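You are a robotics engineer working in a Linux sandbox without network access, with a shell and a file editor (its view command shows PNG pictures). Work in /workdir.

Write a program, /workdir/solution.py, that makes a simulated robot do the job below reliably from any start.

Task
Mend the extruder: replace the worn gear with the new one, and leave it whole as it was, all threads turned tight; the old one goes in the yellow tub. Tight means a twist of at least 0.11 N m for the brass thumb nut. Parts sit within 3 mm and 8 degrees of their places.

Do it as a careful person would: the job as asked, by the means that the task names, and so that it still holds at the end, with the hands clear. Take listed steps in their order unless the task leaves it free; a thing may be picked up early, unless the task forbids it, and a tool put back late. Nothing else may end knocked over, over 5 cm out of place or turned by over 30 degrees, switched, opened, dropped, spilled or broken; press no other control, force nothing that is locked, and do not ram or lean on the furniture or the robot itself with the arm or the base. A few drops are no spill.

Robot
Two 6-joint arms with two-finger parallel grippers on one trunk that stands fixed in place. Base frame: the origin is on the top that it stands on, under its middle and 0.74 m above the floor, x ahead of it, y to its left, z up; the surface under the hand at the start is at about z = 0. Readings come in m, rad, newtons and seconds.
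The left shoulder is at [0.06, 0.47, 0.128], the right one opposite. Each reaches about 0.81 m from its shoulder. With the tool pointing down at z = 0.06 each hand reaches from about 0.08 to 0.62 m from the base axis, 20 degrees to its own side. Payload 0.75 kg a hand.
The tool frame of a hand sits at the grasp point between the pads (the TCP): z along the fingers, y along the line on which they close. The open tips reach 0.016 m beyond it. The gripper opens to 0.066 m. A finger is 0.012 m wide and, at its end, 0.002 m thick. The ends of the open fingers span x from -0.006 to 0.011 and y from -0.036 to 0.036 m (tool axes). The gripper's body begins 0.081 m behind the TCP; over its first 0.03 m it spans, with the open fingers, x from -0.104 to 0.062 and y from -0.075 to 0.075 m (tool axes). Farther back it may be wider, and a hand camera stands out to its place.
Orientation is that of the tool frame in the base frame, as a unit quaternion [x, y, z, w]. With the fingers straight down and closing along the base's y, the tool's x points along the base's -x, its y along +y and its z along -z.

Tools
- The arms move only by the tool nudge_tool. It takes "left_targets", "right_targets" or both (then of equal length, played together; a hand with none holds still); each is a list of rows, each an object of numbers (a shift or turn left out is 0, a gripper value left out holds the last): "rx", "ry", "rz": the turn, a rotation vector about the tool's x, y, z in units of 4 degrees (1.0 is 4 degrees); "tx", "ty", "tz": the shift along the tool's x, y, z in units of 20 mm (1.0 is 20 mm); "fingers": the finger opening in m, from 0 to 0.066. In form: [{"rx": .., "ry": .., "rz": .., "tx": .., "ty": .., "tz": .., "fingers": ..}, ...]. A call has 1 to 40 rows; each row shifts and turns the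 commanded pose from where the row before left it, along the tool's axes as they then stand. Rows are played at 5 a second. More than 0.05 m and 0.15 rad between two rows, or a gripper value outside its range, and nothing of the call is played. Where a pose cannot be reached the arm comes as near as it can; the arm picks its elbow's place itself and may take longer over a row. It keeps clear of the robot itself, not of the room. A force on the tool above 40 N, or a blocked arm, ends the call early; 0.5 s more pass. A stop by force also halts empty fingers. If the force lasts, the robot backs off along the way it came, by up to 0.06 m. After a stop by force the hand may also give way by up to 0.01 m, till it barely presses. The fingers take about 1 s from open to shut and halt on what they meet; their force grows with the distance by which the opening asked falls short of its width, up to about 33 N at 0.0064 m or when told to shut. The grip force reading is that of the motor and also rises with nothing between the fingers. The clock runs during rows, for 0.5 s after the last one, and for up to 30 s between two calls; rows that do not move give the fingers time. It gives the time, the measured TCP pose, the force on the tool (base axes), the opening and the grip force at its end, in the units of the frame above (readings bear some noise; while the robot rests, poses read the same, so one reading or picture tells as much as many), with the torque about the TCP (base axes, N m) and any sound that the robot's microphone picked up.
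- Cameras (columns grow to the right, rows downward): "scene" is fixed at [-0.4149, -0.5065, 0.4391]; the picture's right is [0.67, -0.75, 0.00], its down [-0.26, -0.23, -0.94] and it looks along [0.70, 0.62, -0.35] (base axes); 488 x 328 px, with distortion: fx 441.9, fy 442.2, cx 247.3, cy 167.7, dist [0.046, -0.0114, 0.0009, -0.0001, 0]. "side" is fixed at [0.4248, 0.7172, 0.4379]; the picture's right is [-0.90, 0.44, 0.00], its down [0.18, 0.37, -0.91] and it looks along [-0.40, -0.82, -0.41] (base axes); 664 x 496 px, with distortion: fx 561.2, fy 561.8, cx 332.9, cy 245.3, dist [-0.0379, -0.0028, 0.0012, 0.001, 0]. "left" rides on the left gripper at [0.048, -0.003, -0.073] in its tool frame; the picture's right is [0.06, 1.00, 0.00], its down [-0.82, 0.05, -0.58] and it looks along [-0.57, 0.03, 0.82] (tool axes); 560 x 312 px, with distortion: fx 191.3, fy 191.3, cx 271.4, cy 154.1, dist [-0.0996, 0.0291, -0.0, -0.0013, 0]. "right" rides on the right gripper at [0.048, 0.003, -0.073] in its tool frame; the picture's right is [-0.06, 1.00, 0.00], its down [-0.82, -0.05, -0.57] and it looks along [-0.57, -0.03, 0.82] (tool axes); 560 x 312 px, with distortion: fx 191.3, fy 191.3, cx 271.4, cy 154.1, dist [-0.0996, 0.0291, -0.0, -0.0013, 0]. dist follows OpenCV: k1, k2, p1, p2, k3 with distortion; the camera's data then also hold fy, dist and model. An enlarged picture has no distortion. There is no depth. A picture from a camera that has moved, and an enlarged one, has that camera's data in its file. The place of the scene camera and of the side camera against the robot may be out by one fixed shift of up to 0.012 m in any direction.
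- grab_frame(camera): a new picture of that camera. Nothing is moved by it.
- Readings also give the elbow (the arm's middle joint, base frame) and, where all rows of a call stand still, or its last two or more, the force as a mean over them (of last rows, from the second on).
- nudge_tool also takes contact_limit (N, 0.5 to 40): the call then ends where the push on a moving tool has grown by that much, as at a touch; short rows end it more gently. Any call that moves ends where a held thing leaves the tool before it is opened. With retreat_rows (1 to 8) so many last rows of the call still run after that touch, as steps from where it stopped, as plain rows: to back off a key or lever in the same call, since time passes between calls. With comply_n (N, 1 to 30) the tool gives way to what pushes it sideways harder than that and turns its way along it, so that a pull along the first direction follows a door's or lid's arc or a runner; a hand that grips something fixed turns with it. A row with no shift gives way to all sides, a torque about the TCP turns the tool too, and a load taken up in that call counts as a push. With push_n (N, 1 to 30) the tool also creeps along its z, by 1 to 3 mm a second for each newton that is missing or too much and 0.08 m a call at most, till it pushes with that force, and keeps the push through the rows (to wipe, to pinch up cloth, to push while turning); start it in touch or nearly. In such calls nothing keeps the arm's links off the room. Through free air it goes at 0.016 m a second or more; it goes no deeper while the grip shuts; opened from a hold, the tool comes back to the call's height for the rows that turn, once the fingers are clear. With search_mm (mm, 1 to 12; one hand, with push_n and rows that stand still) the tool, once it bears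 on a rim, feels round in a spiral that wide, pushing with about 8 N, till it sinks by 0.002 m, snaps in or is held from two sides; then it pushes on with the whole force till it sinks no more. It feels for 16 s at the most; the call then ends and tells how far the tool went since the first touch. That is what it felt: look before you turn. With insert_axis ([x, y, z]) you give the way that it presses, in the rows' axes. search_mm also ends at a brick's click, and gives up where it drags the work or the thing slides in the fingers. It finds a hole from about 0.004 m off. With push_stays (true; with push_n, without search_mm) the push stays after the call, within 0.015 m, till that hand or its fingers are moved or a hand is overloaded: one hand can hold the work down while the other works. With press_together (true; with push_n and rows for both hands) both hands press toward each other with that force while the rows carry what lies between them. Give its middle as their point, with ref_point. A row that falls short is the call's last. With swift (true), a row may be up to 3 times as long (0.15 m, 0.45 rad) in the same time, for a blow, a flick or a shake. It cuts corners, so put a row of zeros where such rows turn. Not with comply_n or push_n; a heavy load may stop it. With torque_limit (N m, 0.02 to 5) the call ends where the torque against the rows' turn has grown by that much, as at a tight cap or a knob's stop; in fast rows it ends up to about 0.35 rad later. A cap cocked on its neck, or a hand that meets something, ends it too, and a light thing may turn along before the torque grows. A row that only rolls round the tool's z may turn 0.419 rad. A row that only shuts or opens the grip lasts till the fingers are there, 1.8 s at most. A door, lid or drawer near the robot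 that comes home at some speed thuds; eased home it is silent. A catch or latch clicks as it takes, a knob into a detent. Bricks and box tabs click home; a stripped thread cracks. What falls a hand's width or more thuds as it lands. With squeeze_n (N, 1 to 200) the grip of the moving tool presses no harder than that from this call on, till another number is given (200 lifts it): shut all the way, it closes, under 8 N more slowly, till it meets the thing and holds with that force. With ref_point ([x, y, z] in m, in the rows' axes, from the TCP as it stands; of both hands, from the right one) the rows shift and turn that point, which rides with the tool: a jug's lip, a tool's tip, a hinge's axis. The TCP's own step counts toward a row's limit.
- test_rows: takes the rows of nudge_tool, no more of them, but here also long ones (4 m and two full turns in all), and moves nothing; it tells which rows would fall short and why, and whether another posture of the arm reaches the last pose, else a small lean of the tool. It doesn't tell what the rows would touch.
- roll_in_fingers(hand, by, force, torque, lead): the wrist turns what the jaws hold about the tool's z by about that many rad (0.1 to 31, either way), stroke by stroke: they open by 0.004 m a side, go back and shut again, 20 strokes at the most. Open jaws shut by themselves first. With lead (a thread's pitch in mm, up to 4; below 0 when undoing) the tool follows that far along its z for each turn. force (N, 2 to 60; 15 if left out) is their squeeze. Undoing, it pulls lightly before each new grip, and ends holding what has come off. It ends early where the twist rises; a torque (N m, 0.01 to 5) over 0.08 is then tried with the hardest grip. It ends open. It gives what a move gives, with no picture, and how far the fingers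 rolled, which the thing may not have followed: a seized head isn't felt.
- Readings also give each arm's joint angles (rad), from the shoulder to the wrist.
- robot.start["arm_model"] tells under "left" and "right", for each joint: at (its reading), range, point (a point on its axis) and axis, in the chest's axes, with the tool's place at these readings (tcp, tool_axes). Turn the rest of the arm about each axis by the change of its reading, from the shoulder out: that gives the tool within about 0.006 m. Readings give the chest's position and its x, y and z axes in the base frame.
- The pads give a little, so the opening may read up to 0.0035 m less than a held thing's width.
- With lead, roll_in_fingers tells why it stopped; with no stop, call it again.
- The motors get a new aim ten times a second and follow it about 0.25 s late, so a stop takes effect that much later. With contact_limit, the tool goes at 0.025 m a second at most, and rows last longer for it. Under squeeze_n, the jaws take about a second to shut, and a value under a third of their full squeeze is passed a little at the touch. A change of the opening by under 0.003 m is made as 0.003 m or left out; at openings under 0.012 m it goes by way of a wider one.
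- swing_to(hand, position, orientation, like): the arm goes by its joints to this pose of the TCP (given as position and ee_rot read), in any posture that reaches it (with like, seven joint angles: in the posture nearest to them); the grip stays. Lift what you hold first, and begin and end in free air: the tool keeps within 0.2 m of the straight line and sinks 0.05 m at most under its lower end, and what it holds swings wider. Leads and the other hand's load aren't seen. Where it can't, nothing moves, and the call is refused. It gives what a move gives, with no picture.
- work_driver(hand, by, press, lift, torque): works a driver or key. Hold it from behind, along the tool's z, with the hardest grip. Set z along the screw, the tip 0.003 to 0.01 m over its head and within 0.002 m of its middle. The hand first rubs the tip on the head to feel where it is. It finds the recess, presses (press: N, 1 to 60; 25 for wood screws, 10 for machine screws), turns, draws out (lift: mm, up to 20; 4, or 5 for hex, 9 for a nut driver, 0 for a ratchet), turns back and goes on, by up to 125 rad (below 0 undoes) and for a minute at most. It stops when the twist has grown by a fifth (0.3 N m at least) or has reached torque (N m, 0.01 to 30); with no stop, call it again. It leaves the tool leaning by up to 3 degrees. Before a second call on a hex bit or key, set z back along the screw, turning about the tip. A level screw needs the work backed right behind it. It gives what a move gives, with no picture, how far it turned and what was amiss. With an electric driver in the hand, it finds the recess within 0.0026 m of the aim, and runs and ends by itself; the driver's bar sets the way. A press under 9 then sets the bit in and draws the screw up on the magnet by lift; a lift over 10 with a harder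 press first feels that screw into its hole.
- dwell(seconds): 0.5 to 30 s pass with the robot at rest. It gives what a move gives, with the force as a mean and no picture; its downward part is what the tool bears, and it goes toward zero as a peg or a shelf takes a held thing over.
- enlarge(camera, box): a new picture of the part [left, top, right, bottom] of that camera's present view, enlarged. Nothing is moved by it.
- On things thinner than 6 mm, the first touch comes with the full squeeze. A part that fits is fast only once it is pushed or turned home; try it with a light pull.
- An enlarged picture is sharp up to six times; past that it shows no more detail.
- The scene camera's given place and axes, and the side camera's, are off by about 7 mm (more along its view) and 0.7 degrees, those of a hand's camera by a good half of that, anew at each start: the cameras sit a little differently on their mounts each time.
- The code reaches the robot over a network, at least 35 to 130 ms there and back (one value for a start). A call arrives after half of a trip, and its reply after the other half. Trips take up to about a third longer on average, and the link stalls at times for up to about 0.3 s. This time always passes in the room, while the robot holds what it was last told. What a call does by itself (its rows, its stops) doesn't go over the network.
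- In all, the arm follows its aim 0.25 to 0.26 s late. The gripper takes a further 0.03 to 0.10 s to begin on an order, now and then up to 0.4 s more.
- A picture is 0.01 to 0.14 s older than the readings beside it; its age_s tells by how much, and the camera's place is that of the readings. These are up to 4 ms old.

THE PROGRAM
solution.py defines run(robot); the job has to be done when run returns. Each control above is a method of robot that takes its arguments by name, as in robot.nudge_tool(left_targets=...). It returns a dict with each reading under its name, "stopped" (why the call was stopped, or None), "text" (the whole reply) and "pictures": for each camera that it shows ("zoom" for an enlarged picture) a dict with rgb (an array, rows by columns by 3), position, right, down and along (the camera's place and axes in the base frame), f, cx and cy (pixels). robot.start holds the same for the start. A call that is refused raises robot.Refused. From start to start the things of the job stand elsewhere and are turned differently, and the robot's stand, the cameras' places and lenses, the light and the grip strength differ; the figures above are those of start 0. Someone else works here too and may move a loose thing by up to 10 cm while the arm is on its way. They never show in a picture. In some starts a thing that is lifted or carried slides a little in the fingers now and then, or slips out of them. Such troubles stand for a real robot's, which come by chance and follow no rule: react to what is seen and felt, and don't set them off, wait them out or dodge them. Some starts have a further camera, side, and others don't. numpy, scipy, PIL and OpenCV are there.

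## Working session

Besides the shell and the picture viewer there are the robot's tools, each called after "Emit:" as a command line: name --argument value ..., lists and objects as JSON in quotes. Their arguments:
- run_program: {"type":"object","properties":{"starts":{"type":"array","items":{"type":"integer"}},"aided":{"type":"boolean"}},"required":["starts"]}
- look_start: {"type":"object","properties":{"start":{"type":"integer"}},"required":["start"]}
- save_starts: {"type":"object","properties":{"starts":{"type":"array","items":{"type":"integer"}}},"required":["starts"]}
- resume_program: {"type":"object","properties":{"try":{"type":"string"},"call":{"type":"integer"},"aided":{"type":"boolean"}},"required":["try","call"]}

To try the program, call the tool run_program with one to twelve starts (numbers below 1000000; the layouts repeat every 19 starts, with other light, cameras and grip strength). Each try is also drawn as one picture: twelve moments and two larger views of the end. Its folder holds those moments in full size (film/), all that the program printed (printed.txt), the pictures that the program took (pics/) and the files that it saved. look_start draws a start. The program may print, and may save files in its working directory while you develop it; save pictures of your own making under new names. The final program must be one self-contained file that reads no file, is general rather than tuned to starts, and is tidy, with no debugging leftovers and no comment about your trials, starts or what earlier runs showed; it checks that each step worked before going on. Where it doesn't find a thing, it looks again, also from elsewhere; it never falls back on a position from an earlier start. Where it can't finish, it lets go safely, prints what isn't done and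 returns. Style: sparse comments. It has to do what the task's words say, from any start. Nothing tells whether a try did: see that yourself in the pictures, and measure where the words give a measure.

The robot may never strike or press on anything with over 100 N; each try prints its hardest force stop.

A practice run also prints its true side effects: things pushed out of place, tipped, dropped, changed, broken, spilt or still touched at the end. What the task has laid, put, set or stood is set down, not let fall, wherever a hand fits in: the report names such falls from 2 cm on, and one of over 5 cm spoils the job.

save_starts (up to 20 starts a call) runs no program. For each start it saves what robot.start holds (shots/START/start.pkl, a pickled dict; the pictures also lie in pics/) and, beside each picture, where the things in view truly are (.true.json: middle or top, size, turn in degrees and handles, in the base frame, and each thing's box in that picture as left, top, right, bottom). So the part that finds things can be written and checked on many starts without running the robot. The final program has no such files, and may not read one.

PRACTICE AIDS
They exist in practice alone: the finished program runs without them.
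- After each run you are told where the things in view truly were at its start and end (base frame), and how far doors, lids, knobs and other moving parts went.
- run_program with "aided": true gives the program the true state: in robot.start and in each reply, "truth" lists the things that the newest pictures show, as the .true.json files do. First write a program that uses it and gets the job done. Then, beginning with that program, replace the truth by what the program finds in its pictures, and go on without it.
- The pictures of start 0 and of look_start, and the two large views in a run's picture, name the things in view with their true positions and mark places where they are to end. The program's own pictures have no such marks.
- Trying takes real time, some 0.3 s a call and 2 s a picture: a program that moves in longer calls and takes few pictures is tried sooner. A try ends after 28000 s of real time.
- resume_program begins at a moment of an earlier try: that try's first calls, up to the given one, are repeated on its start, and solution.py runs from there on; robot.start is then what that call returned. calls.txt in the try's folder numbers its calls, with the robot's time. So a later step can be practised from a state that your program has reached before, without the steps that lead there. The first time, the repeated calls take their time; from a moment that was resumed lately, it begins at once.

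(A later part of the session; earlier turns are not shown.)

View /workdir/pics/m.png

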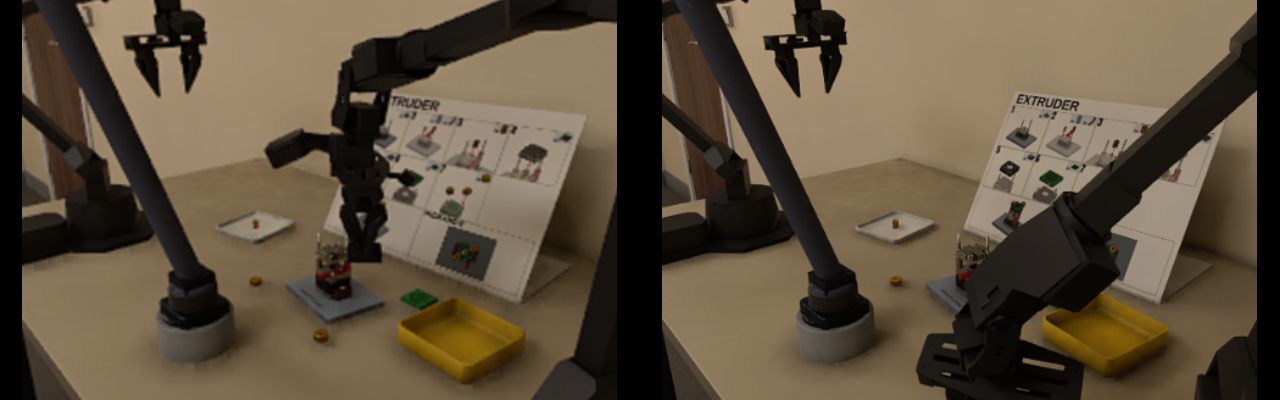

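```bash
cd /workdir && wc -l src/*.py dev/fallback_026.py && cat dev/mk.sh && cat dev/ed.py && cat src/a_geom.py
```

```text
    98 src/a_geom.py
   257 src/b_vision.py
   131 src/c_models.py
   286 src/d_arm.py
    44 src/e_table.py
   604 src/f_job.py
  1325 dev/fallback_026.py
  2745 total
#!/bin/bash
# mk.sh [-m markfile] files...
cd /workdir; M=""; if [ "$1" = -m ]; then M=$2; shift 2; fi
cat src/*.py dev/rec.py "$@" > solution.py
if [ -n "$M" ]; then python3 -c "
import base64,zlib;print('STATE =',base64.b64encode(zlib.compress(open('$M','rb').read())))" >> solution.py; fi
python3 -c "exec(open('solution.py').read())"
def sub(p, old, new):
    s=open(p).read(); assert s.count(old)==1,(p,old,s.count(old)); open(p,'w').write(s.replace(old,new))
def between(p, a, b, new):
    s=open(p).read(); i=s.index(a); j=s.index(b,i) if b else len(s); open(p,'w').write(s[:i]+new+s[j:])
A,B,C,D,T,F=['/workdir/src/'+n for n in 'a_geom.py b_vision.py c_models.py d_arm.py e_table.py f_job.py'.split()]
"""Replaces the extruder's worn gear. Lengths are in mm, poses are 4 x 4 matrices."""
from functools import partial

import cv2
import numpy as np
from scipy.spatial.transform import Rotation

ACROSS, UP = np.eye(3)[1:]


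class Trouble(Exception):
    """A step could not be done."""


class Lost(Trouble):
    """A part was sought in vain."""


# ---------------------------------------------------------------- geometry

def pose(rot=np.eye(3), at=(0, 0, 0)):
    t = np.eye(4)
    t[:3, :3], t[:3, 3] = rot, at
    return t


def shift(x=0.0, y=0.0, z=0.0):
    return pose(at=(x, y, z))


def turn(degrees, axis=UP):
    return pose(Rotation.from_rotvec(np.radians(degrees) * np.asarray(axis, float)).as_matrix())


def inv(t):
    return pose(t[:3, :3].T, -t[:3, :3].T @ t[:3, 3])


def apply(t, points):
    return np.asarray(points, float) @ t[:3, :3].T + t[:3, 3]


def from_vec(v):
    return pose(cv2.Rodrigues(np.array(v[3:], float))[0], v[:3])


def to_vec(t):
    return np.r_[t[:3, 3], Rotation.from_matrix(t[:3, :3]).as_rotvec()]


def unit(v):
    v = np.asarray(v, float)
    return v / (np.linalg.norm(v, axis=-1, keepdims=True) + 1e-12)


def wrap(degrees, period=360.0):
    return (degrees + period / 2) % period - period / 2


def yaw_of(t):
    return np.degrees(np.arctan2(-t[0, 1], t[1, 1]))


def tilt_of(t):
    return np.degrees(np.arccos(np.clip(t[2, 2], -1, 1)))


def upright(t):
    return shift(*t[:3, 3]) @ turn(yaw_of(t))


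def nearest_turn(t, yaw, period):
    """Of the poses that look alike, one every period, the one nearest to that yaw."""
    off = yaw - yaw_of(t)
    return t @ turn(off - wrap(off, period) if period else off)


def apart(a, b):
    return np.linalg.norm(a[:2, 3] - b[:2, 3])


def gaps_to(boxes, points, steep=1.0):
    """How far the points are from the boxes (pose, low corner, high corner); heights count `steep` times."""
    gaps = np.inf
    for t, low, high in boxes:
        p = apply(inv(t), points)
        gaps = np.minimum(gaps, (np.maximum(low - p, p - high) * (1, 1, steep)).max(-1))
    return gaps


FLIP = turn(180, ACROSS)


def downward(at, yaw):
    """The tool pointing down, its camera looking towards the heading yaw."""
    return shift(*at) @ turn(yaw) @ FLIP
```

```bash
cd /workdir && cat src/b_vision.py src/c_models.py
```

```text
# ---------------------------------------------------------------- edge fitting

# Colour weights under which the inner side of an edge is the brighter one.
GREEN, BLUE, RED, BRASS = (-1, 1, 0), (-1.5, 0, 1.5), (1.2, -1.2, 0), (0.55, 0, -1)
GOLD = (0.13, 0.9, -1.4)
DARK, LIGHT, EITHER = (-0.25, -0.25, -0.25), (0.25, 0.25, 0.25), (0, 0, 0)
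NEAR, FAR, GRAZING = 1, -1, 2


class View:
    """One picture and its lens."""

    def __init__(self, picture):
        self.rgb = picture["rgb"]
        self.smooth = cv2.GaussianBlur(self.rgb.astype(np.float32), (0, 0), 0.7)
        self.f = picture["f"]
        self.centre = np.array([picture["cx"], picture["cy"]])
        self.dist = picture.get("dist")
        axes = np.array([picture["right"], picture["down"], picture["along"]]).T
        self.pose = pose(Rotation.from_matrix(axes).as_matrix(), 1000 * np.array(picture["position"]))

    def project(self, points):
        x = points[..., :2] / np.maximum(points[..., 2:], 1e-3)
        if self.dist is not None:
            k1, k2, p1, p2 = self.dist[:4]
            a, b = x[..., :1], x[..., 1:]
            r2 = np.minimum(a * a + b * b, 4)
            x = x * (1 + k1 * r2 + k2 * r2 * r2) + np.concatenate(
                [2 * p1 * a * b + p2 * (r2 + 2 * a * a), p1 * (r2 + 2 * b * b) + 2 * p2 * a * b], -1)
        return np.clip(x * self.f + self.centre, -2e4, 2e4)

    def inside(self, pixels, margin=3):
        size = np.array(self.rgb.shape[1::-1])
        return ((pixels >= margin) & (pixels < size - 1 - margin)).all(-1)

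    def sample(self, pixels):
        m = pixels.astype(np.float32)
        return cv2.remap(self.smooth, m[..., 0], m[..., 1], cv2.INTER_LINEAR, borderMode=cv2.BORDER_REPLICATE)


def edge(points, outward, tangents, colour, facing=0):
    """Rows of point, tangent, outward direction, colour weights and facing.

    With a facing, a point counts only while its outward side is turned that way to the camera."""
    n = len(points)
    return np.c_[points, np.broadcast_to(tangents, (n, 3)), np.broadcast_to(outward, (n, 3)),
                 np.broadcast_to(colour, (n, 3)), np.full(n, facing)]


def line(a, b, outward, colour, count, facing=0):
    a, b = np.array(a, float), np.array(b, float)
    return edge(a + np.outer((np.arange(count) + 0.5) / count, b - a), outward, unit(b - a), colour, facing)


def rectangle(centre, half, colour, counts, cut=0.0, facing=0):
    (x, y, z), (w, h) = centre, half
    sides = []
    for s in (1, -1):
        sides.append(line((x - w + cut, y + s * h, z), (x + w - cut, y + s * h, z), (0, s, 0), colour, counts[0], facing))
        sides.append(line((x + s * w, y - h + cut, z), (x + s * w, y + h - cut, z), (s, 0, 0), colour, counts[1], facing))
    return np.vstack(sides)


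def ring(centre, radius, colour, count, facing=0):
    a = (np.arange(count) + 0.5) * 2 * np.pi / count
    out = np.c_[np.cos(a), np.sin(a), 0 * a]
    return edge(np.array(centre) + radius * out, out, np.cross(UP, out), colour, facing)


def block(centre, half, bottom, colour, counts, cut):
    """The outline of a block: its top edges, and its bottom edges where a side shows."""
    return np.vstack([rectangle(centre, half, colour, counts, cut, FAR),
                      rectangle((*centre[:2], bottom), half, colour, counts, cut, NEAR)])


def pillar(centre, radius, heights, colour):
    """The two sides of an upright cylinder's outline."""
    edges = np.vstack([ring((*centre, z), radius, colour, 16, GRAZING) for z in heights])
    edges[:, 3:6] = UP
    return edges


def negative(colour):
    return tuple(-c for c in colour)


def moved(edges, t):
    out = edges.copy()
    out[:, :3] = apply(t, edges[:, :3])
    out[:, 3:6], out[:, 6:9] = edges[:, 3:6] @ t[:3, :3].T, edges[:, 6:9] @ t[:3, :3].T
    return out


def behind(points, eye, boxes):
    """Which points the boxes hide from the eye."""
    hidden = np.zeros(len(points), bool)
    for t, low, high in boxes:
        p = apply(inv(t), points)
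        d = apply(inv(t), eye) - p
        d[np.abs(d) < 1e-9] = 1e-9
        a, b = (np.array(low) - p) / d, (np.array(high) - p) / d
        near, far = np.minimum(a, b).max(1), np.maximum(a, b).min(1)
        hidden |= (far > np.maximum(near, 0.003)) & (near < 1)
    return hidden


def faces(edges, towards):
    turned = (unit(towards[..., :2]) * edges[:, 6:8]).sum(-1)
    return np.where(edges[:, 12] == GRAZING, np.abs(turned) < 0.195, edges[:, 12] * turned >= 0)


def visible(view, t, edges, boxes=(), mask=None):
    points, eye = edges[:, :3], inv(t)[:3, 3]
    seen = apply(t, points)
    pixels = view.project(seen)
    ok = view.inside(pixels) & (seen[:, 2] > 5) & faces(edges, eye - points) & ~behind(points, eye, boxes)
    if mask is not None:
        u, v = pixels[ok].round().astype(int).T
        ok[ok] = mask[v, u] == 0
    return ok


def contrast(inner, outer, weights):
    step = inner - outer
    return np.where(weights.any(-1), (step * weights).sum(-1), 0.25 * np.abs(step).sum(-1))


def find_edges(view, t, edges, reach):
    """Searches across each edge point; gives the normals, the places found and their weights."""
    points = edges[:, :3]
    pixels = view.project(apply(t, points))
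    along = unit(view.project(apply(t, points + 0.1 * edges[:, 3:6])) - pixels)
    normal = along[:, ::-1] * (-1, 1)
    outward = view.project(apply(t, points + 0.1 * edges[:, 6:9])) - pixels
    normal *= np.where((normal * outward).sum(1) < 0, -1, 1)[:, None]
    steps = np.arange(-reach - 2, reach + 2.01, 0.5)
    across = pixels[:, None] + steps[None, :, None] * normal[:, None]
    colours = sum(view.sample(across + a * along[:, None]) for a in (-1.5, 0, 1.5)) / 3
    colours /= colours.max(2).mean(1)[:, None, None] + 20
    drop, steps = contrast(colours[:, :-4], colours[:, 4:], edges[:, None, 9:12]), steps[2:-2]
    peaks = np.where((drop[:, 1:-1] >= drop[:, :-2]) & (drop[:, 1:-1] >= drop[:, 2:]), drop[:, 1:-1], 0)
    i = 1 + (peaks * np.exp(-0.5 * (steps[1:-1] / reach) ** 2)).argmax(1)
    rows = np.arange(len(i))
    a, b, c = drop[rows, i - 1], drop[rows, i], drop[rows, i + 1]
    offset = steps[i] + 0.5 * np.clip(0.5 * (a - c) / np.minimum(a - 2 * b + c, -1e-6), -1, 1)
    strength = peaks[rows, i - 1]
    return normal, pixels + normal * offset[:, None], np.clip(strength / 0.12, 0, 1) * (strength > 0.03)


def pixel_jacobian(view, t, points, normal):
    base = view.project(apply(t, points))
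    slope = np.stack([((view.project(apply(t, points + 0.01 * e)) - base) * normal).sum(1) / 0.01
                      for e in np.eye(3)], 1)
    return base, np.c_[slope, np.cross(points, slope)]


class Fit:
    """Fits a model's pose in the camera to (view, edges, mask) sets that share that camera.

    The prior gives the spread of the guess, in mm and degrees about the model's origin;
    rough is how far a knurled outline departs from the model's."""

    def __init__(self, sets, guess, reaches, prior, boxes=(), rough=0.0, start=None):
        t = guess if start is None else start
        slack = rough * sets[0][0].f / guess[2, 3]
        stiffness = np.diag(1 / np.r_[prior[:3], np.radians(prior[3:])] ** 2)
        self.pose, self.share, self.count = guess, 0.0, 0
        for reach in reaches:
            found = []
            for view, edges, mask in sets:
                edges = edges[visible(view, t, edges, boxes, mask)]
                if len(edges):
                    found.append((view, edges, *find_edges(view, t, edges, reach + round(slack))))
            if not found:
                return
            for step in range(4):
                scale = max(0.7, reach / 2 * 0.7 ** step) + 2 * slack
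                matrix = stiffness * scale ** 2
                vector = -matrix @ to_vec(inv(guess) @ t)
                good = []
                for view, edges, normal, target, weight in found:
                    pixels, jacobian = pixel_jacobian(view, t, edges[:, :3], normal)
                    miss = ((target - pixels) * normal).sum(1)
                    w = weight / (1 + (miss / scale) ** 2) ** 2
                    matrix += jacobian.T @ (jacobian * w[:, None])
                    vector += jacobian.T @ (w * miss)
                    good.append((weight > 0) & (np.abs(miss) < 1.5 + slack))
                t = t @ from_vec(np.linalg.solve(matrix, vector))
        self.pose, self.found, self.good = t, found, np.concatenate(good)
        self.share, self.count = self.good.mean(), self.good.sum()


def grid_of(*axes):
    return np.stack(np.meshgrid(*axes, indexing="ij"), -1).reshape(-1, len(axes))


def spread(half, step):
    return np.arange(-half, half + step / 2, step)


def edge_scores(view, t, edges, shifts, gap, mask):
    """How well the edges lie on the picture under each of the shifts (model axes), from 0 to 1."""
    scores = []
    for some in np.array_split(shifts, len(shifts) // 2000 + 1):
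        points = edges[None, :, :3] + some[:, None]
        inner = view.project(apply(t, points - gap * edges[:, 6:9]))
        outer = view.project(apply(t, points + gap * edges[:, 6:9]))
        a, b = view.sample(inner), view.sample(outer)
        score = np.clip(4 * contrast(a, b, edges[:, 9:12]) / ((a.max(2) + b.max(2)) / 2 + 20), -0.4, 1)
        due = faces(edges, inv(t)[:3, 3] - points)
        seen = due & view.inside(inner) & view.inside(outer)
        if mask is not None:
            middle = ((inner + outer) / 2).astype(np.float32)
            seen &= cv2.remap(mask, middle[..., 0], middle[..., 1], cv2.INTER_NEAREST) == 0
        scores.append((score * seen).sum(1) / np.maximum(due.sum(1), 1))
    return np.concatenate(scores)


def search(view, guess, edges, radius, step, yaws, count=1):
    """The likeliest poses within the radius of the guess, as (score, pose), the best first."""
    edges = edges[::len(edges) // 160 + 1]
    spacing = max(25, np.abs(edges[:, :2]).max())
    shifts = grid_of(spread(radius, step), spread(radius, step), [0])
    scores = np.array([edge_scores(view, inv(view.pose) @ guess, moved(edges, turn(yaw)), shifts, 0.75 * step, view.mask)
                       for yaw in yaws])
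    best, found = scores.max(0), []
    for _ in range(count):
        i = best.argmax()
        found.append((best[i], guess @ shift(*shifts[i]) @ turn(yaws[scores[:, i].argmax()])))
        best[np.linalg.norm(shifts - shifts[i], axis=1) < spacing] = -1
    return found


def fit_near(view, model, guess, doubt, hiding=()):
    """The share of the model's edges that the picture shows, and the pose near the guess that gives it.

    The doubt is that of the guess: across, up, tilt and yaw. Hiding lists boxes in the room that stand before it."""
    across, up, tilt, yaw = doubt
    boxes = model.boxes + [(inv(guess) @ t, low, high) for t, low, high in hiding]
    outline = model.outline[~behind(model.outline[:, :3], (inv(guess) @ view.pose)[:3, 3], boxes)]
    if len(outline) < 10:
        return 0.0, guess
    step = np.clip(across / 8, 0.75, model.step)
    yaws = spread(min(yaw, model.period / 2), 4) if model.period and yaw >= 4 else [0]
    t = inv(view.pose) @ search(view, guess, outline, across, step, yaws)[0][1]
    prior = (across, across, up, tilt, tilt, yaw if model.period else 0.01)
    reach = np.clip((step + 0.3 * up + 0.01 * tilt * model.height) * view.f / t[2, 3], 5, 16)
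    fit = Fit([(view, model.outline, view.mask)], t, np.round(np.geomspace(reach, 4, 4)), prior, boxes, model.rough)
    fit = Fit([(view, model.edges, view.mask)], t, (4, 3, 3), prior, boxes, model.rough, fit.pose)
    return fit.share * (fit.count > model.least), view.pose @ fit.pose


def match(view, model, guess, doubt, hiding=(), heights=(0,)):
    """The model's pose in the picture, or None; the guess is tried at each of the heights above it."""
    fits = [fit_near(view, model, shift(z=z) @ guess, doubt, hiding) for z in heights]
    share, seen = fits[np.argmax([share - 0.012 * abs(z) for (share, _), z in zip(fits, heights)])]
    return seen if share > 0.65 else None


# ---------------------------------------------------------------- shapes

def finger_edges(width):
    edges = []
    for s in (1, -1):
        y = s * width / 2
        edges += [line((7.25, y, 16.1), (-0.75, y - 0.14 * s, 15.9), (0, -s, 0), DARK, 6),
                  line((8.7, y + 2.94 * s, 13.55), (14.35, y + 15.2 * s, -14.45), (1, 0, 1), DARK, 14),
                  line((-2.43, y + 0.1 * s, 13.55), (-18.4, y + 4.62 * s, -30.45), (0, -s, 0), DARK, 14)]
    return np.vstack(edges)


FINGER_PIECES = [
    [(8.6, -0.4, 16.5), (8.6, 2.4, 16.5), (-2, -0.6, 16.5), (20, 27, -40), (-31, 7.6, -66), (20, 30, -66)],
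    [(20, 4, -30), (20, 70, -30), (30, 3, -43), (30, 70, -43), (20, 4, -66), (20, 70, -66)]]


def hull_mask(view, point_sets):
    mask = np.zeros(view.rgb.shape[:2], np.uint8)
    for points in point_sets:
        cv2.fillConvexPoly(mask, cv2.convexHull(view.project(points).round().astype(np.int32)), 1)
    return cv2.dilate(mask, np.ones((7, 7), np.uint8))


def finger_outline(width):
    return [(np.array(piece) + (0, width / 2, 0)) * (1, s, 1) for piece in FINGER_PIECES for s in (1, -1)]


def hand_points(width):
    """Points round the open fingertips, and round the rest of the hand and its camera's line of sight."""
    fingers = [grid_of((-2 - 0.36 * d, 3, 8 + 0.2 * d), (s * width / 2, s * (width / 2 + 3 + 0.44 * d)), [16 - d])
               for d in (5, 17, 30, 45, 60) for s in (1, -1)]
    rail, bracket = grid_of((-35, -16, 3, 22), spread(75, 15), [-65]), grid_of((-104, -87, -70, -53), (-25, 0, 25), [-81])
    camera, sight = grid_of((35, 48, 62), (-10, 10), [-66]), np.linspace((44, 0, -60), (28, 0, -20), 4)
    wrist = grid_of((-45, 45), (-45, 0, 45), (-115, -155, -195))
    return np.vstack(fingers[:4]), np.vstack(fingers[4:] + [rail, bracket, camera, sight, wrist])


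def joined(*edges):
    return np.vstack(edges)


def wall_line(half, z, colour, count):
    """A level line round an upright square block; the colour is that below it."""
    edges = rectangle((0, 0, z), (half, half), colour, (count, count), 6, NEAR)
    edges[:, 6:9] = 0.05 * edges[:, 6:9] + UP
    return edges


STUDS = [(15.5, 15.5), (-15.5, -15.5)]
HOLES = STUDS + [(15.5, -15.5), (-15.5, 15.5)]
STUD_TOP, SHAFT_TOP = 106.0, 66.0


class Model:
    """What a thing looks like. Its origin is in the middle of its underside.

    The outline serves for searching, in steps of at most `step`; it repeats every `period` degrees (0: round)."""

    def __init__(self, name, half, height, period, step, outline, details=(), boxes=(), rough=0.0, least=25):
        self.name, self.half, self.height, self.period, self.step = name, half, height, period, step
        self.outline, self.edges = outline, joined(outline, *details)
        self.boxes, self.rough, self.least = list(boxes), rough, least

    def corners(self, margin=0.0):
        side = self.half + margin
        return grid_of((-side, side), (-side, side), (0, self.height))

    def box(self, t, margin=0.0):
        return t, self.corners(margin)[0] - margin * UP, self.corners(margin)[-1] + margin * UP


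SINK = Model("heat sink", 21, 12, 180, 1.25, joined(
    *[ring((*h, 10.9), 4.52, LIGHT, 12) for h in HOLES], *[ring((*h, 10.8), 2.43, DARK, 12) for h in HOLES],
    *[rectangle((0, 4.87 * i, 11.35), (21.05 if abs(i) < 2 else 10.06, 0.93), LIGHT, (5, 1), 0.75)
      for i in range(-4, 5)]), least=70)
FAN = Model("fan", 21, 10, 90, 4, joined(block((0, 0, 9.05), (20.91, 20.91), -0.3, DARK, (16, 16), 4),
                                         ring((0, 0, 8.9), 8.07, LIGHT, 24)),
            [ring((0, 0, 8.9), 2.29, BLUE, 12)], least=45)
SINK_BACK = Model("heat sink", 21, 12, 90, 3, joined(rectangle((0, 0, 11.7), (20.8, 20.8), EITHER, (14, 14), 4),
                                                     *[ring((*h, 11.5), 2.4, DARK, 12) for h in HOLES]), least=60)
FAN_BACK = Model("fan", 21, 10, 90, 4, block((0, 0, 9.05), (20.91, 20.91), -0.3, DARK, (16, 16), 4), least=45)
GUARD = Model("guard", 21, 6, 180, 4, block((0, 0, 5.47), (20.85, 20.85), 0.15, GREEN, (16, 16), 4),
              [rectangle((0, 4.98 * i, 6), ((16.8, 15.8, 10.8, 8.8)[abs(i)], 1.41), negative(GREEN), (6, 1), 1)
               for i in range(-3, 4)], least=60)
NUT = Model("thumb nut", 10, 13, 0, 3, joined(ring((0, 0, 12.3), 9.6, BRASS, 96, FAR),
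                                              ring((0, 0, 4.2), 9.6, BRASS, 96, NEAR)), rough=0.4, least=40)
WORN = Model("worn gear", 6, 16, 0, 3, joined(ring((0, 0, 15), 6.17, BLUE, 64, FAR),
                                              ring((0, 0, 5.7), 6.17, BLUE, 64, NEAR),
                                              pillar((0, 0), 6.17, (7, 9, 11, 13), BLUE)))
NEW = Model("new gear", 6, 16, 0, 3, joined(ring((0, 0, 16), 5.7, GOLD, 96, FAR),
                                            ring((0, 0, 0.2), 6.05, GOLD, 48, NEAR),
                                            ring((0, 0, 5.4), 6.05, LIGHT, 32, NEAR),
                                            ring((0, 0, 15.55), 2.8, DARK, 32, FAR),
                                            pillar((0, 0), 6.05, np.arange(1, 16, 2), GOLD)), rough=0.3, least=40)
TUB = Model("yellow tub", 60, 30, 90, 7, block((0, 0, 29), (60, 60), 2, BRASS, (24, 24), 12), rough=1.0, least=35)
DISH = Model("dish", 60, 12, 90, 7, rectangle((0, 0, 11), (60, 60), negative(BRASS), (16, 16), 12), rough=1.0, least=35)

CLAMPS = (26.42, -26.42)
# Its base, the clamps, the motor, the studs, and the lever on either side.
STAND_SOLIDS = [((-65, -50, 0), (65, 50, 12)), ((-31, -14, 0), (31, 14, 31)), ((-21, -21, 0), (21, 21, 70)),
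                *[((x - 3, y - 3, 0), (x + 3, y + 3, STUD_TOP)) for x, y in STUDS],
                ((10, -42, 50), (24, 0, 68)), ((-24, 0, 50), (-10, 42, 68))]
STAND_OUTLINE = joined(rectangle((0, 0, 9.1), (65.38, 50.32), BLUE, (30, 24), 4, FAR),
                       *[block((x, 0, 28.6), (4.57, 13.87), 10, RED, (4, 12), 1.5) for x in CLAMPS])
STAND_DETAILS = joined(*[ring((x, 0, 31.1), 0.95, DARK, 6) for x in CLAMPS],
                       rectangle((0, 0, 48.8), (21.03, 21.03), negative(BLUE), (12, 12), 5, FAR),
                       wall_line(21.03, 41.3, DARK, 12))
POST_DETAILS = joined(*[ring((*s, 69.3), 5.4, EITHER, 16, FAR) for s in STUDS],
                      *[pillar(s, 5.4, (60, 63, 66, 69), EITHER) for s in STUDS])
STUD_DETAILS = joined(*[pillar(s, 1.74, np.arange(74, 93, 2), EITHER) for s in STUDS])


def stand_model(mounted):
    """The stand with the motor and these (model, pose) pairs on it."""
    outline, details = [STAND_OUTLINE], [STAND_DETAILS, STUD_DETAILS]
    boxes = [(np.eye(4), (-20.3, -20.3, 10), (20.3, 20.3, 48.3))]
    boxes += [(shift(*s), (-1.1, -1.1, 70), (1.1, 1.1, STUD_TOP)) for s in STUDS]
    plates = [(model, t) for model, t in mounted if model.period]
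    for model, t in plates[-1:] + [m for m in mounted if m[0] is NUT]:
        edges = moved(model.edges[::3 if model is NUT else 1], t)
        first = len(model.outline) if model in (FAN, GUARD) else 0
        outline.append(edges[:first])
        details.append(edges[first:])
        boxes.append((t, (-6.7, -6.7, 4.5), (6.7, 6.7, 12)) if model is NUT else
                     (t, (-20.3, -20.3, 70 - t[2, 3]), (20.3, 20.3, model.height - 1.4)))
    if not plates:
        details.append(POST_DETAILS)
    return Model("extruder", 66, 111, 180, 7, joined(*outline), details, boxes, least=60)
```

```bash
cd /workdir && cat src/d_arm.py src/e_table.py
```

```text
# ---------------------------------------------------------------- arms

JOINTS = [0, 1, 3, 4, 5, 6]
OPEN = 66.0


class Chain:
    """An arm's kinematics."""

    def __init__(self, start, side):
        model = start["arm_model"][side]
        chest = pose(np.array(start["chest axes"]).T, 1000 * np.array(start["chest position"]))
        self.zero = np.array(model["at"])[JOINTS]
        self.limits = np.array(model["range"])[JOINTS] + np.outer((1, 1, 1, 1, 1, 0), (0.08, -0.08))
        self.limits[4, 0] = 0.3
        self.points = apply(chest, 1000 * np.array(model["point"])[JOINTS])
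        self.axes = unit(np.array(model["axis"])[JOINTS] @ chest[:3, :3].T)
        self.tool = chest @ pose(np.array(model["tool_axes"]).T, 1000 * np.array(model["tcp"]))
        self.tool[:3, :3] = Rotation.from_matrix(self.tool[:3, :3]).as_matrix()

    def forward(self, q):
        """The tool's pose and Jacobian."""
        t, axes, points = np.eye(4), [], []
        for point, axis, angle in zip(self.points, self.axes, q - self.zero):
            axes.append(t[:3, :3] @ axis)
            points.append(apply(t, point))
            rot = cv2.Rodrigues(axis * angle)[0]
            t = t @ pose(rot, point - rot @ point)
        t = t @ self.tool
        return t, np.vstack([np.cross(axes, t[:3, 3] - np.array(points)).T, np.transpose(axes)])

    def displace(self, by):
        self.points += by
        self.tool[:3, 3] += by

    def solve(self, target, q):
        """The joint angles near q that give the pose, or None."""
        for _ in range(30):
            t, jacobian = self.forward(q)
            miss = np.r_[target[:3, 3] - t[:3, 3], cv2.Rodrigues(target[:3, :3] @ t[:3, :3].T)[0].ravel()]
            step = np.linalg.lstsq(jacobian, miss, rcond=None)[0]
            q = q + step * min(1, 0.4 / (np.abs(step).max() + 1e-12))
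            if np.abs(step).max() < 1e-4:
                return q
        return None


class Arm:
    """One arm. Poses are true ones as far as known; `bias` is what the joint readings lack."""

    def __init__(self, robot, side):
        self.robot, self.side, self.sign = robot, side, 1 if side == "left" else -1
        self.nominal, self.chain = Chain(robot.start, side), Chain(robot.start, side)
        self.bias = np.zeros(6)
        self.doubt = np.diag([0.008, 0.012, 0.012, 0.04, 0.025, 0.04, 5, 100, 100, 1.0]) ** 2
        self.anchor = None
        self.load = self.held = None
        self.roll_sign = np.sign(self.chain.axes[5] @ self.chain.tool[:3, 2])
        self.sag = np.array([0, -18, -11, 0, 1.5, 0]) / 1000
        self.friction = np.array([5.5, 12, 10.5, 3.5, 2.5, 6]) / 1000
        self.read(robot.start)
        self.lens = View(robot.start["pictures"][side])
        self.eye = inv(self.tool) @ self.lens.pose
        self.swing_joints(self.q)

    def read(self, reply):
        self.reply = reply
        value = lambda name: np.array(reply[f"{self.side}_{name}"])
        read = pose(Rotation.from_quat(value("ee_rot")).as_matrix(), 1000 * value("position"))
        q = self.nominal.solve(read, value("joint angles")[JOINTS])
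        self.q = value("joint angles")[JOINTS] if q is None else q
        self.width, self.force = 1000 * float(value("width")), value("force")
        self.twist = value("wrist_torque") @ read[:3, 2]

    @property
    def tool(self):
        return self.chain.forward(self.q + self.bias)[0]

    @property
    def roll(self):
        return self.roll_sign * np.degrees(self.q[5])

    @property
    def lean(self):
        """How far the hand leans forward on the part that it holds, in steps of 15 degrees."""
        return 15 * round(np.degrees(np.arcsin(self.held[0, 2])) / 15) if self.load else 0

    def distance_to(self, point):
        return np.linalg.norm(point[:2] - self.chain.points[0, :2])

    def heading_to(self, point):
        x, y = point[:2] - self.chain.points[0, :2]
        return np.degrees(np.arctan2(y, x))

    def works_at(self, t):
        """Whether the hand can work there, pointing down, from the table to the travelling height."""
        return 170 < self.distance_to(t[:3, 3]) < 548

    def reaches(self, target):
        try:
            self.joints_for(target)
        except Trouble:
            return False
        wrist = apply(target, (0, 0, -200))
        return np.hypot(self.distance_to(wrist), wrist[2] - 128) < 598

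    def load_boxes(self):
        return [self.load.model.box(self.tool @ self.held, 1.3)] if self.load else []

    def joints_for(self, target, near=None):
        q = self.chain.solve(target, (self.q if near is None else near) + self.bias)
        if q is not None and near is None:
            q[5] = wrap(q[5], 2 * np.pi)
        if q is None or (q < self.chain.limits[:, 0]).any() or (q > self.chain.limits[:, 1]).any():
            raise Trouble(f"the {self.side} hand can't reach {target[:3, 3].round()}")
        return q - self.bias

    def swing_joints(self, q):
        self.command = q + self.sag
        self.aim = self.nominal.forward(self.command)[0]
        like = np.insert(q, 2, 0).tolist()
        self.read(self.robot.swing_to(hand=self.side, position=(self.aim[:3, 3] / 1000).tolist(), like=like,
                                      orientation=Rotation.from_matrix(self.aim[:3, :3]).as_quat().tolist()))

    def rows(self, commands):
        """The rows that lead through these joint commands."""
        rows = []
        for command in commands:
            way = to_vec(inv(self.aim) @ self.nominal.forward(command)[0])
            count = int(max(np.linalg.norm(way[:3]) / 45, np.linalg.norm(way[3:]) / 0.135)) + 1
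            for self.command in np.linspace(self.command, command, count + 1)[1:]:
                aim = self.nominal.forward(self.command)[0]
                step = to_vec(inv(self.aim) @ aim) / np.r_[[20] * 3, [np.radians(4)] * 3]
                rows.append(dict(zip(("tx", "ty", "tz", "rx", "ry", "rz"), step.tolist())))
                self.aim = aim
        return rows

    def roll_rows(self, degrees, step=23.5):
        count = int(abs(degrees) / step) + 1
        self.aim = self.aim @ turn(degrees)
        self.command = self.nominal.solve(self.aim, self.command + self.roll_sign * np.radians(degrees) * np.eye(6)[5])
        return [{"rz": degrees / 4 / count}] * count

    def rest_rows(self):
        """Takes the push off the joints, which would else creep on."""
        return self.rows([self.q + self.sag])

    def unwind(self, target):
        """Rolls the wrist first where the way to the target could else lead past its stop."""
        by = self.roll_sign * np.degrees(self.joints_for(target)[5] - self.q[5])
        if abs(by) > 80 or abs(self.roll) > 125:
            self.send(self.rest_rows() + self.roll_rows(by))

    def send(self, rows, **options):
        """Plays the rows; tells whether all of them were played."""
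        for first in range(0, len(rows), 40):
            self.read(self.robot.nudge_tool(**{f"{self.side}_targets": rows[first:first + 40]}, **options))
            stopped = self.reply["stopped"]
            if stopped:
                self.swing_joints(self.q)
            if self.load and (self.width < self.load.width - 4 or "left the tool" in str(stopped)):
                part, self.load = self.load, None
                part.place, part.lost = upright(self.tool @ self.held), True
                raise Trouble(f"the {part.name} has slipped out of the fingers")
            if stopped:
                return False
        return True

    def play(self, commands, **options):
        return self.send(self.rows(commands), **options)

    def learn(self, heading, gain=0.4):
        """Updates how far the joints that have just moved trail their commands."""
        miss = (self.command - self.q - self.sag - heading * self.friction) * np.abs(heading)
        miss *= gain * min(1, 0.015 / (np.abs(miss).max() + 1e-9))
        share = np.array([0.4, 0.85, 0.85, 0.4, 0.85, 0.4])
        self.sag = self.sag + share * miss
        self.friction = np.clip(self.friction + (1 - share) * miss * heading, 0.001, 0.02)

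    def move(self, *targets, step=25.0, free=True, **options):
        """Straight lines through the targets, with each joint's command led by its friction."""
        t, q, commands = self.tool, self.q, []
        for target in targets:
            twist = Rotation.from_matrix(target[:3, :3] @ t[:3, :3].T).as_rotvec()
            way = target[:3, 3] - t[:3, 3]
            count = int(max(np.linalg.norm(way) / step, np.linalg.norm(twist) / 0.1)) + 1
            path = [q]
            for share in np.arange(1, count + 1) / count:
                between = pose(cv2.Rodrigues(share * twist)[0] @ t[:3, :3], t[:3, 3] + share * way)
                path.append(self.joints_for(between, path[-1]))
            for i in range(1, count + 1):
                trend = path[i] - path[max(i - 3, 0)] if step > 10 else path[-1] - path[0]
                heading = np.sign(trend) * (np.abs(trend) > 0.002)
                commands.append(path[i] + self.sag + heading * self.friction)
            t, q = target, path[-1]
        done = self.play(commands, **options)
        if done and free:
            self.learn(heading * (np.abs(trend) > 0.008))
        return done

    def settle(self, target, across, up=2.0):
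        """Comes to the pose from above, again and again until it is met; tells whether it was."""
        goal = self.joints_for(target)
        heading = np.sign(goal - self.joints_for(shift(z=10) @ target, goal))
        heading[[0, 3, 5]] = 1
        back = heading * (2 * self.friction + (0.004, 0.011, 0.013, 0.008, 0.01, 0.008))
        for attempt in range(24):
            command = goal + self.sag + heading * self.friction
            self.play([command - back, command - back, command - back / 2, command])
            self.learn(heading, max(1 / (attempt + 2.5), 0.2))
            miss = apply(inv(target) @ self.tool, (0, 0, 18)) - (0, 0, 18)
            if max(np.hypot(*miss[:2]) / across, abs(miss[2]) / up) < 1 + attempt / 24:
                return True
        return False

    def descend(self, target):
        """Straight down to the pose, and again until the height is right."""
        self.move(target, step=4)
        for _ in range(6):
            high = self.tool[2, 3] - target[2, 3]
            if abs(high) < 0.7:
                break
            self.move(shift(z=6) @ target, step=6, free=False)
            self.move(shift(z=-0.4 * np.clip(high, -3, 3)) @ target, step=2, free=False)

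    def fingers(self, width, **options):
        for _ in range(3):
            if self.send(self.rest_rows() + [{"fingers": width / 1000}], **options):
                break

    def picture(self, box=None):
        box = (0, 0, *self.lens.rgb.shape[1::-1]) if box is None else box
        view = View(self.robot.enlarge(camera=self.side, box=[int(b) for b in box])["pictures"]["zoom"])
        view.pose = self.tool @ self.eye
        view.mask = hull_mask(view, [apply(inv(self.eye), p) for p in finger_outline(self.width)])
        return view

    def look(self, points):
        """An enlarged picture that takes in the points."""
        size = np.array(self.lens.rgb.shape[1::-1])
        pixels = np.clip(self.lens.project(apply(inv(self.tool @ self.eye), points)), 0, size)
        half = size * np.clip(0.55 * (np.ptp(pixels, axis=0) / size).max(), 0.085, 0.5)
        centre = np.clip((pixels.min(0) + pixels.max(0)) / 2, half, size - half)
        return self.picture(np.r_[centre - half, centre + half])

    def level(self, seen):
        """Refines the joints' bias from a sight of the stand, which is upright and on the table."""
        tool, jacobian = self.chain.forward(self.q + self.bias)
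        middle = apply(seen, (0, 0, 60))
        here = np.r_[middle[:2], np.radians(yaw_of(seen))]
        if self.anchor is None or np.abs((here - self.anchor) / (12, 12, 0.06)).max() > 1:
            self.anchor, self.doubt[7:], self.doubt[:, 7:] = here, 0, 0
            self.doubt[7:, 7:] = np.diag([100, 100, 1.0]) ** 2
        self.doubt[7:, 7:] += np.diag([0.3, 0.3, 0.003]) ** 2
        slope = np.zeros((6, 10))
        slope[:3, :6] = jacobian[:3] + np.cross(jacobian[3:].T, middle - tool[:3, 3]).T
        slope[3:, :6], slope[2, 6], slope[[0, 1, 5], [7, 8, 9]] = jacobian[3:], 1, -1
        miss = np.r_[self.anchor[:2] - here[:2], 60 - middle[2], np.cross(seen[:3, 2], UP)[:2], self.anchor[2] - here[2]]
        noise = np.diag([1.5, 1.5, 1.3, 0.006, 0.006, 0.004]) ** 2
        gain = self.doubt @ slope.T @ np.linalg.inv(slope @ self.doubt @ slope.T + noise)
        change = gain @ miss
        self.doubt = self.doubt - gain @ slope @ self.doubt
        self.bias, self.anchor = self.bias + change[:6], self.anchor + change[7:]
        self.chain.displace(change[6] * UP)
        return self.tool @ inv(tool) @ seen

    def rebase(self, by):
        """Shifts this arm's idea of the room, so that it agrees with the other's."""
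        self.chain.displace(np.r_[by, 0])
        self.anchor[:2] += by
        return shift(*by)

    def calibrate(self):
        """Finds the camera's true place from the fingertips at two openings."""
        sets = []
        for width, box in ((26, (205, 85, 345, 163)), (OPEN, (165, 75, 385, 198))):
            self.fingers(width)
            sets.append((self.picture(box), finger_edges(self.width), None))
        guess = inv(self.eye)
        shifts = grid_of(*[spread(11, 1)] * 3)
        offset = shifts[edge_scores(sets[1][0], guess, sets[1][1], shifts, 1.0, None).argmax()]
        fit = Fit(sets, guess @ shift(*offset), (8, 5, 3, 3), (9, 9, 9, 0.4, 0.4, 0.4))
        self.eye = inv(fit.pose)
        return fit


# ---------------------------------------------------------------- free places

class Table:
    """A map of where the table top is bare, and of the low things on it."""

    CORNER, CELL, SHAPE = np.array([-200.0, -600.0]), 5.0, (160, 240)

    def __init__(self):
        cells = self.CORNER + self.CELL * grid_of(*map(np.arange, self.SHAPE))
        self.points = np.c_[cells, np.zeros(len(cells))].reshape(*self.SHAPE, 3)
        self.bare = np.zeros(self.SHAPE, bool)
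        self.low = np.zeros(self.SHAPE, bool)

    def add_view(self, view):
        tone = np.log(cv2.GaussianBlur(view.smooth, (0, 0), 1.0) + 4)
        tone[..., :2] -= tone[..., 2:]
        seen = apply(inv(view.pose), self.points)
        pixels = view.project(seen)
        ok = view.inside(pixels) & (seen[..., 2] > 0)
        u, v = pixels[ok].round().astype(int).T
        clear = view.mask[v, u] == 0
        ok[ok], tone = clear, tone[v, u][clear]
        usual = tone[np.linalg.norm(self.points[ok][:, :2] - view.pose[:2, 3], axis=1) < 300]
        red, green, light = (tone - np.median(usual[usual[:, 0] > np.percentile(usual[:, 0], 40)], axis=0)).T
        self.bare[ok] |= (red > -0.1) & (red < 0.25) & (np.abs(green - 0.65 * red) < 0.07) & (light > -0.7)

    def box(self, t, half):
        return (np.abs(apply(inv(t), self.points)[..., :2]) < half).all(-1)

    def disc(self, t, radius):
        return np.linalg.norm(self.points[..., :2] - t[:2, 3], axis=-1) < radius

    def tall(self):
        """Whatever is neither bare table nor known to be low, and the robot's trunk."""
        unknown = cv2.morphologyEx(np.uint8(~self.bare & ~self.low), cv2.MORPH_OPEN, np.ones((3, 3), np.uint8))
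        return (unknown > 0) | self.disc(np.eye(4), 52)

    def gaps(self, blocked, points):
        """How far the points are from the blocked cells; below 0 among them."""
        outside, inside = [cv2.distanceTransform(np.uint8(cells), cv2.DIST_L2, 5) for cells in (~blocked, blocked)]
        index = ((points[..., :2] - self.CORNER) / self.CELL).round().astype(int).clip(0, np.array(self.SHAPE) - 1)
        return self.CELL * (outside - inside)[index[..., 0], index[..., 1]]
```

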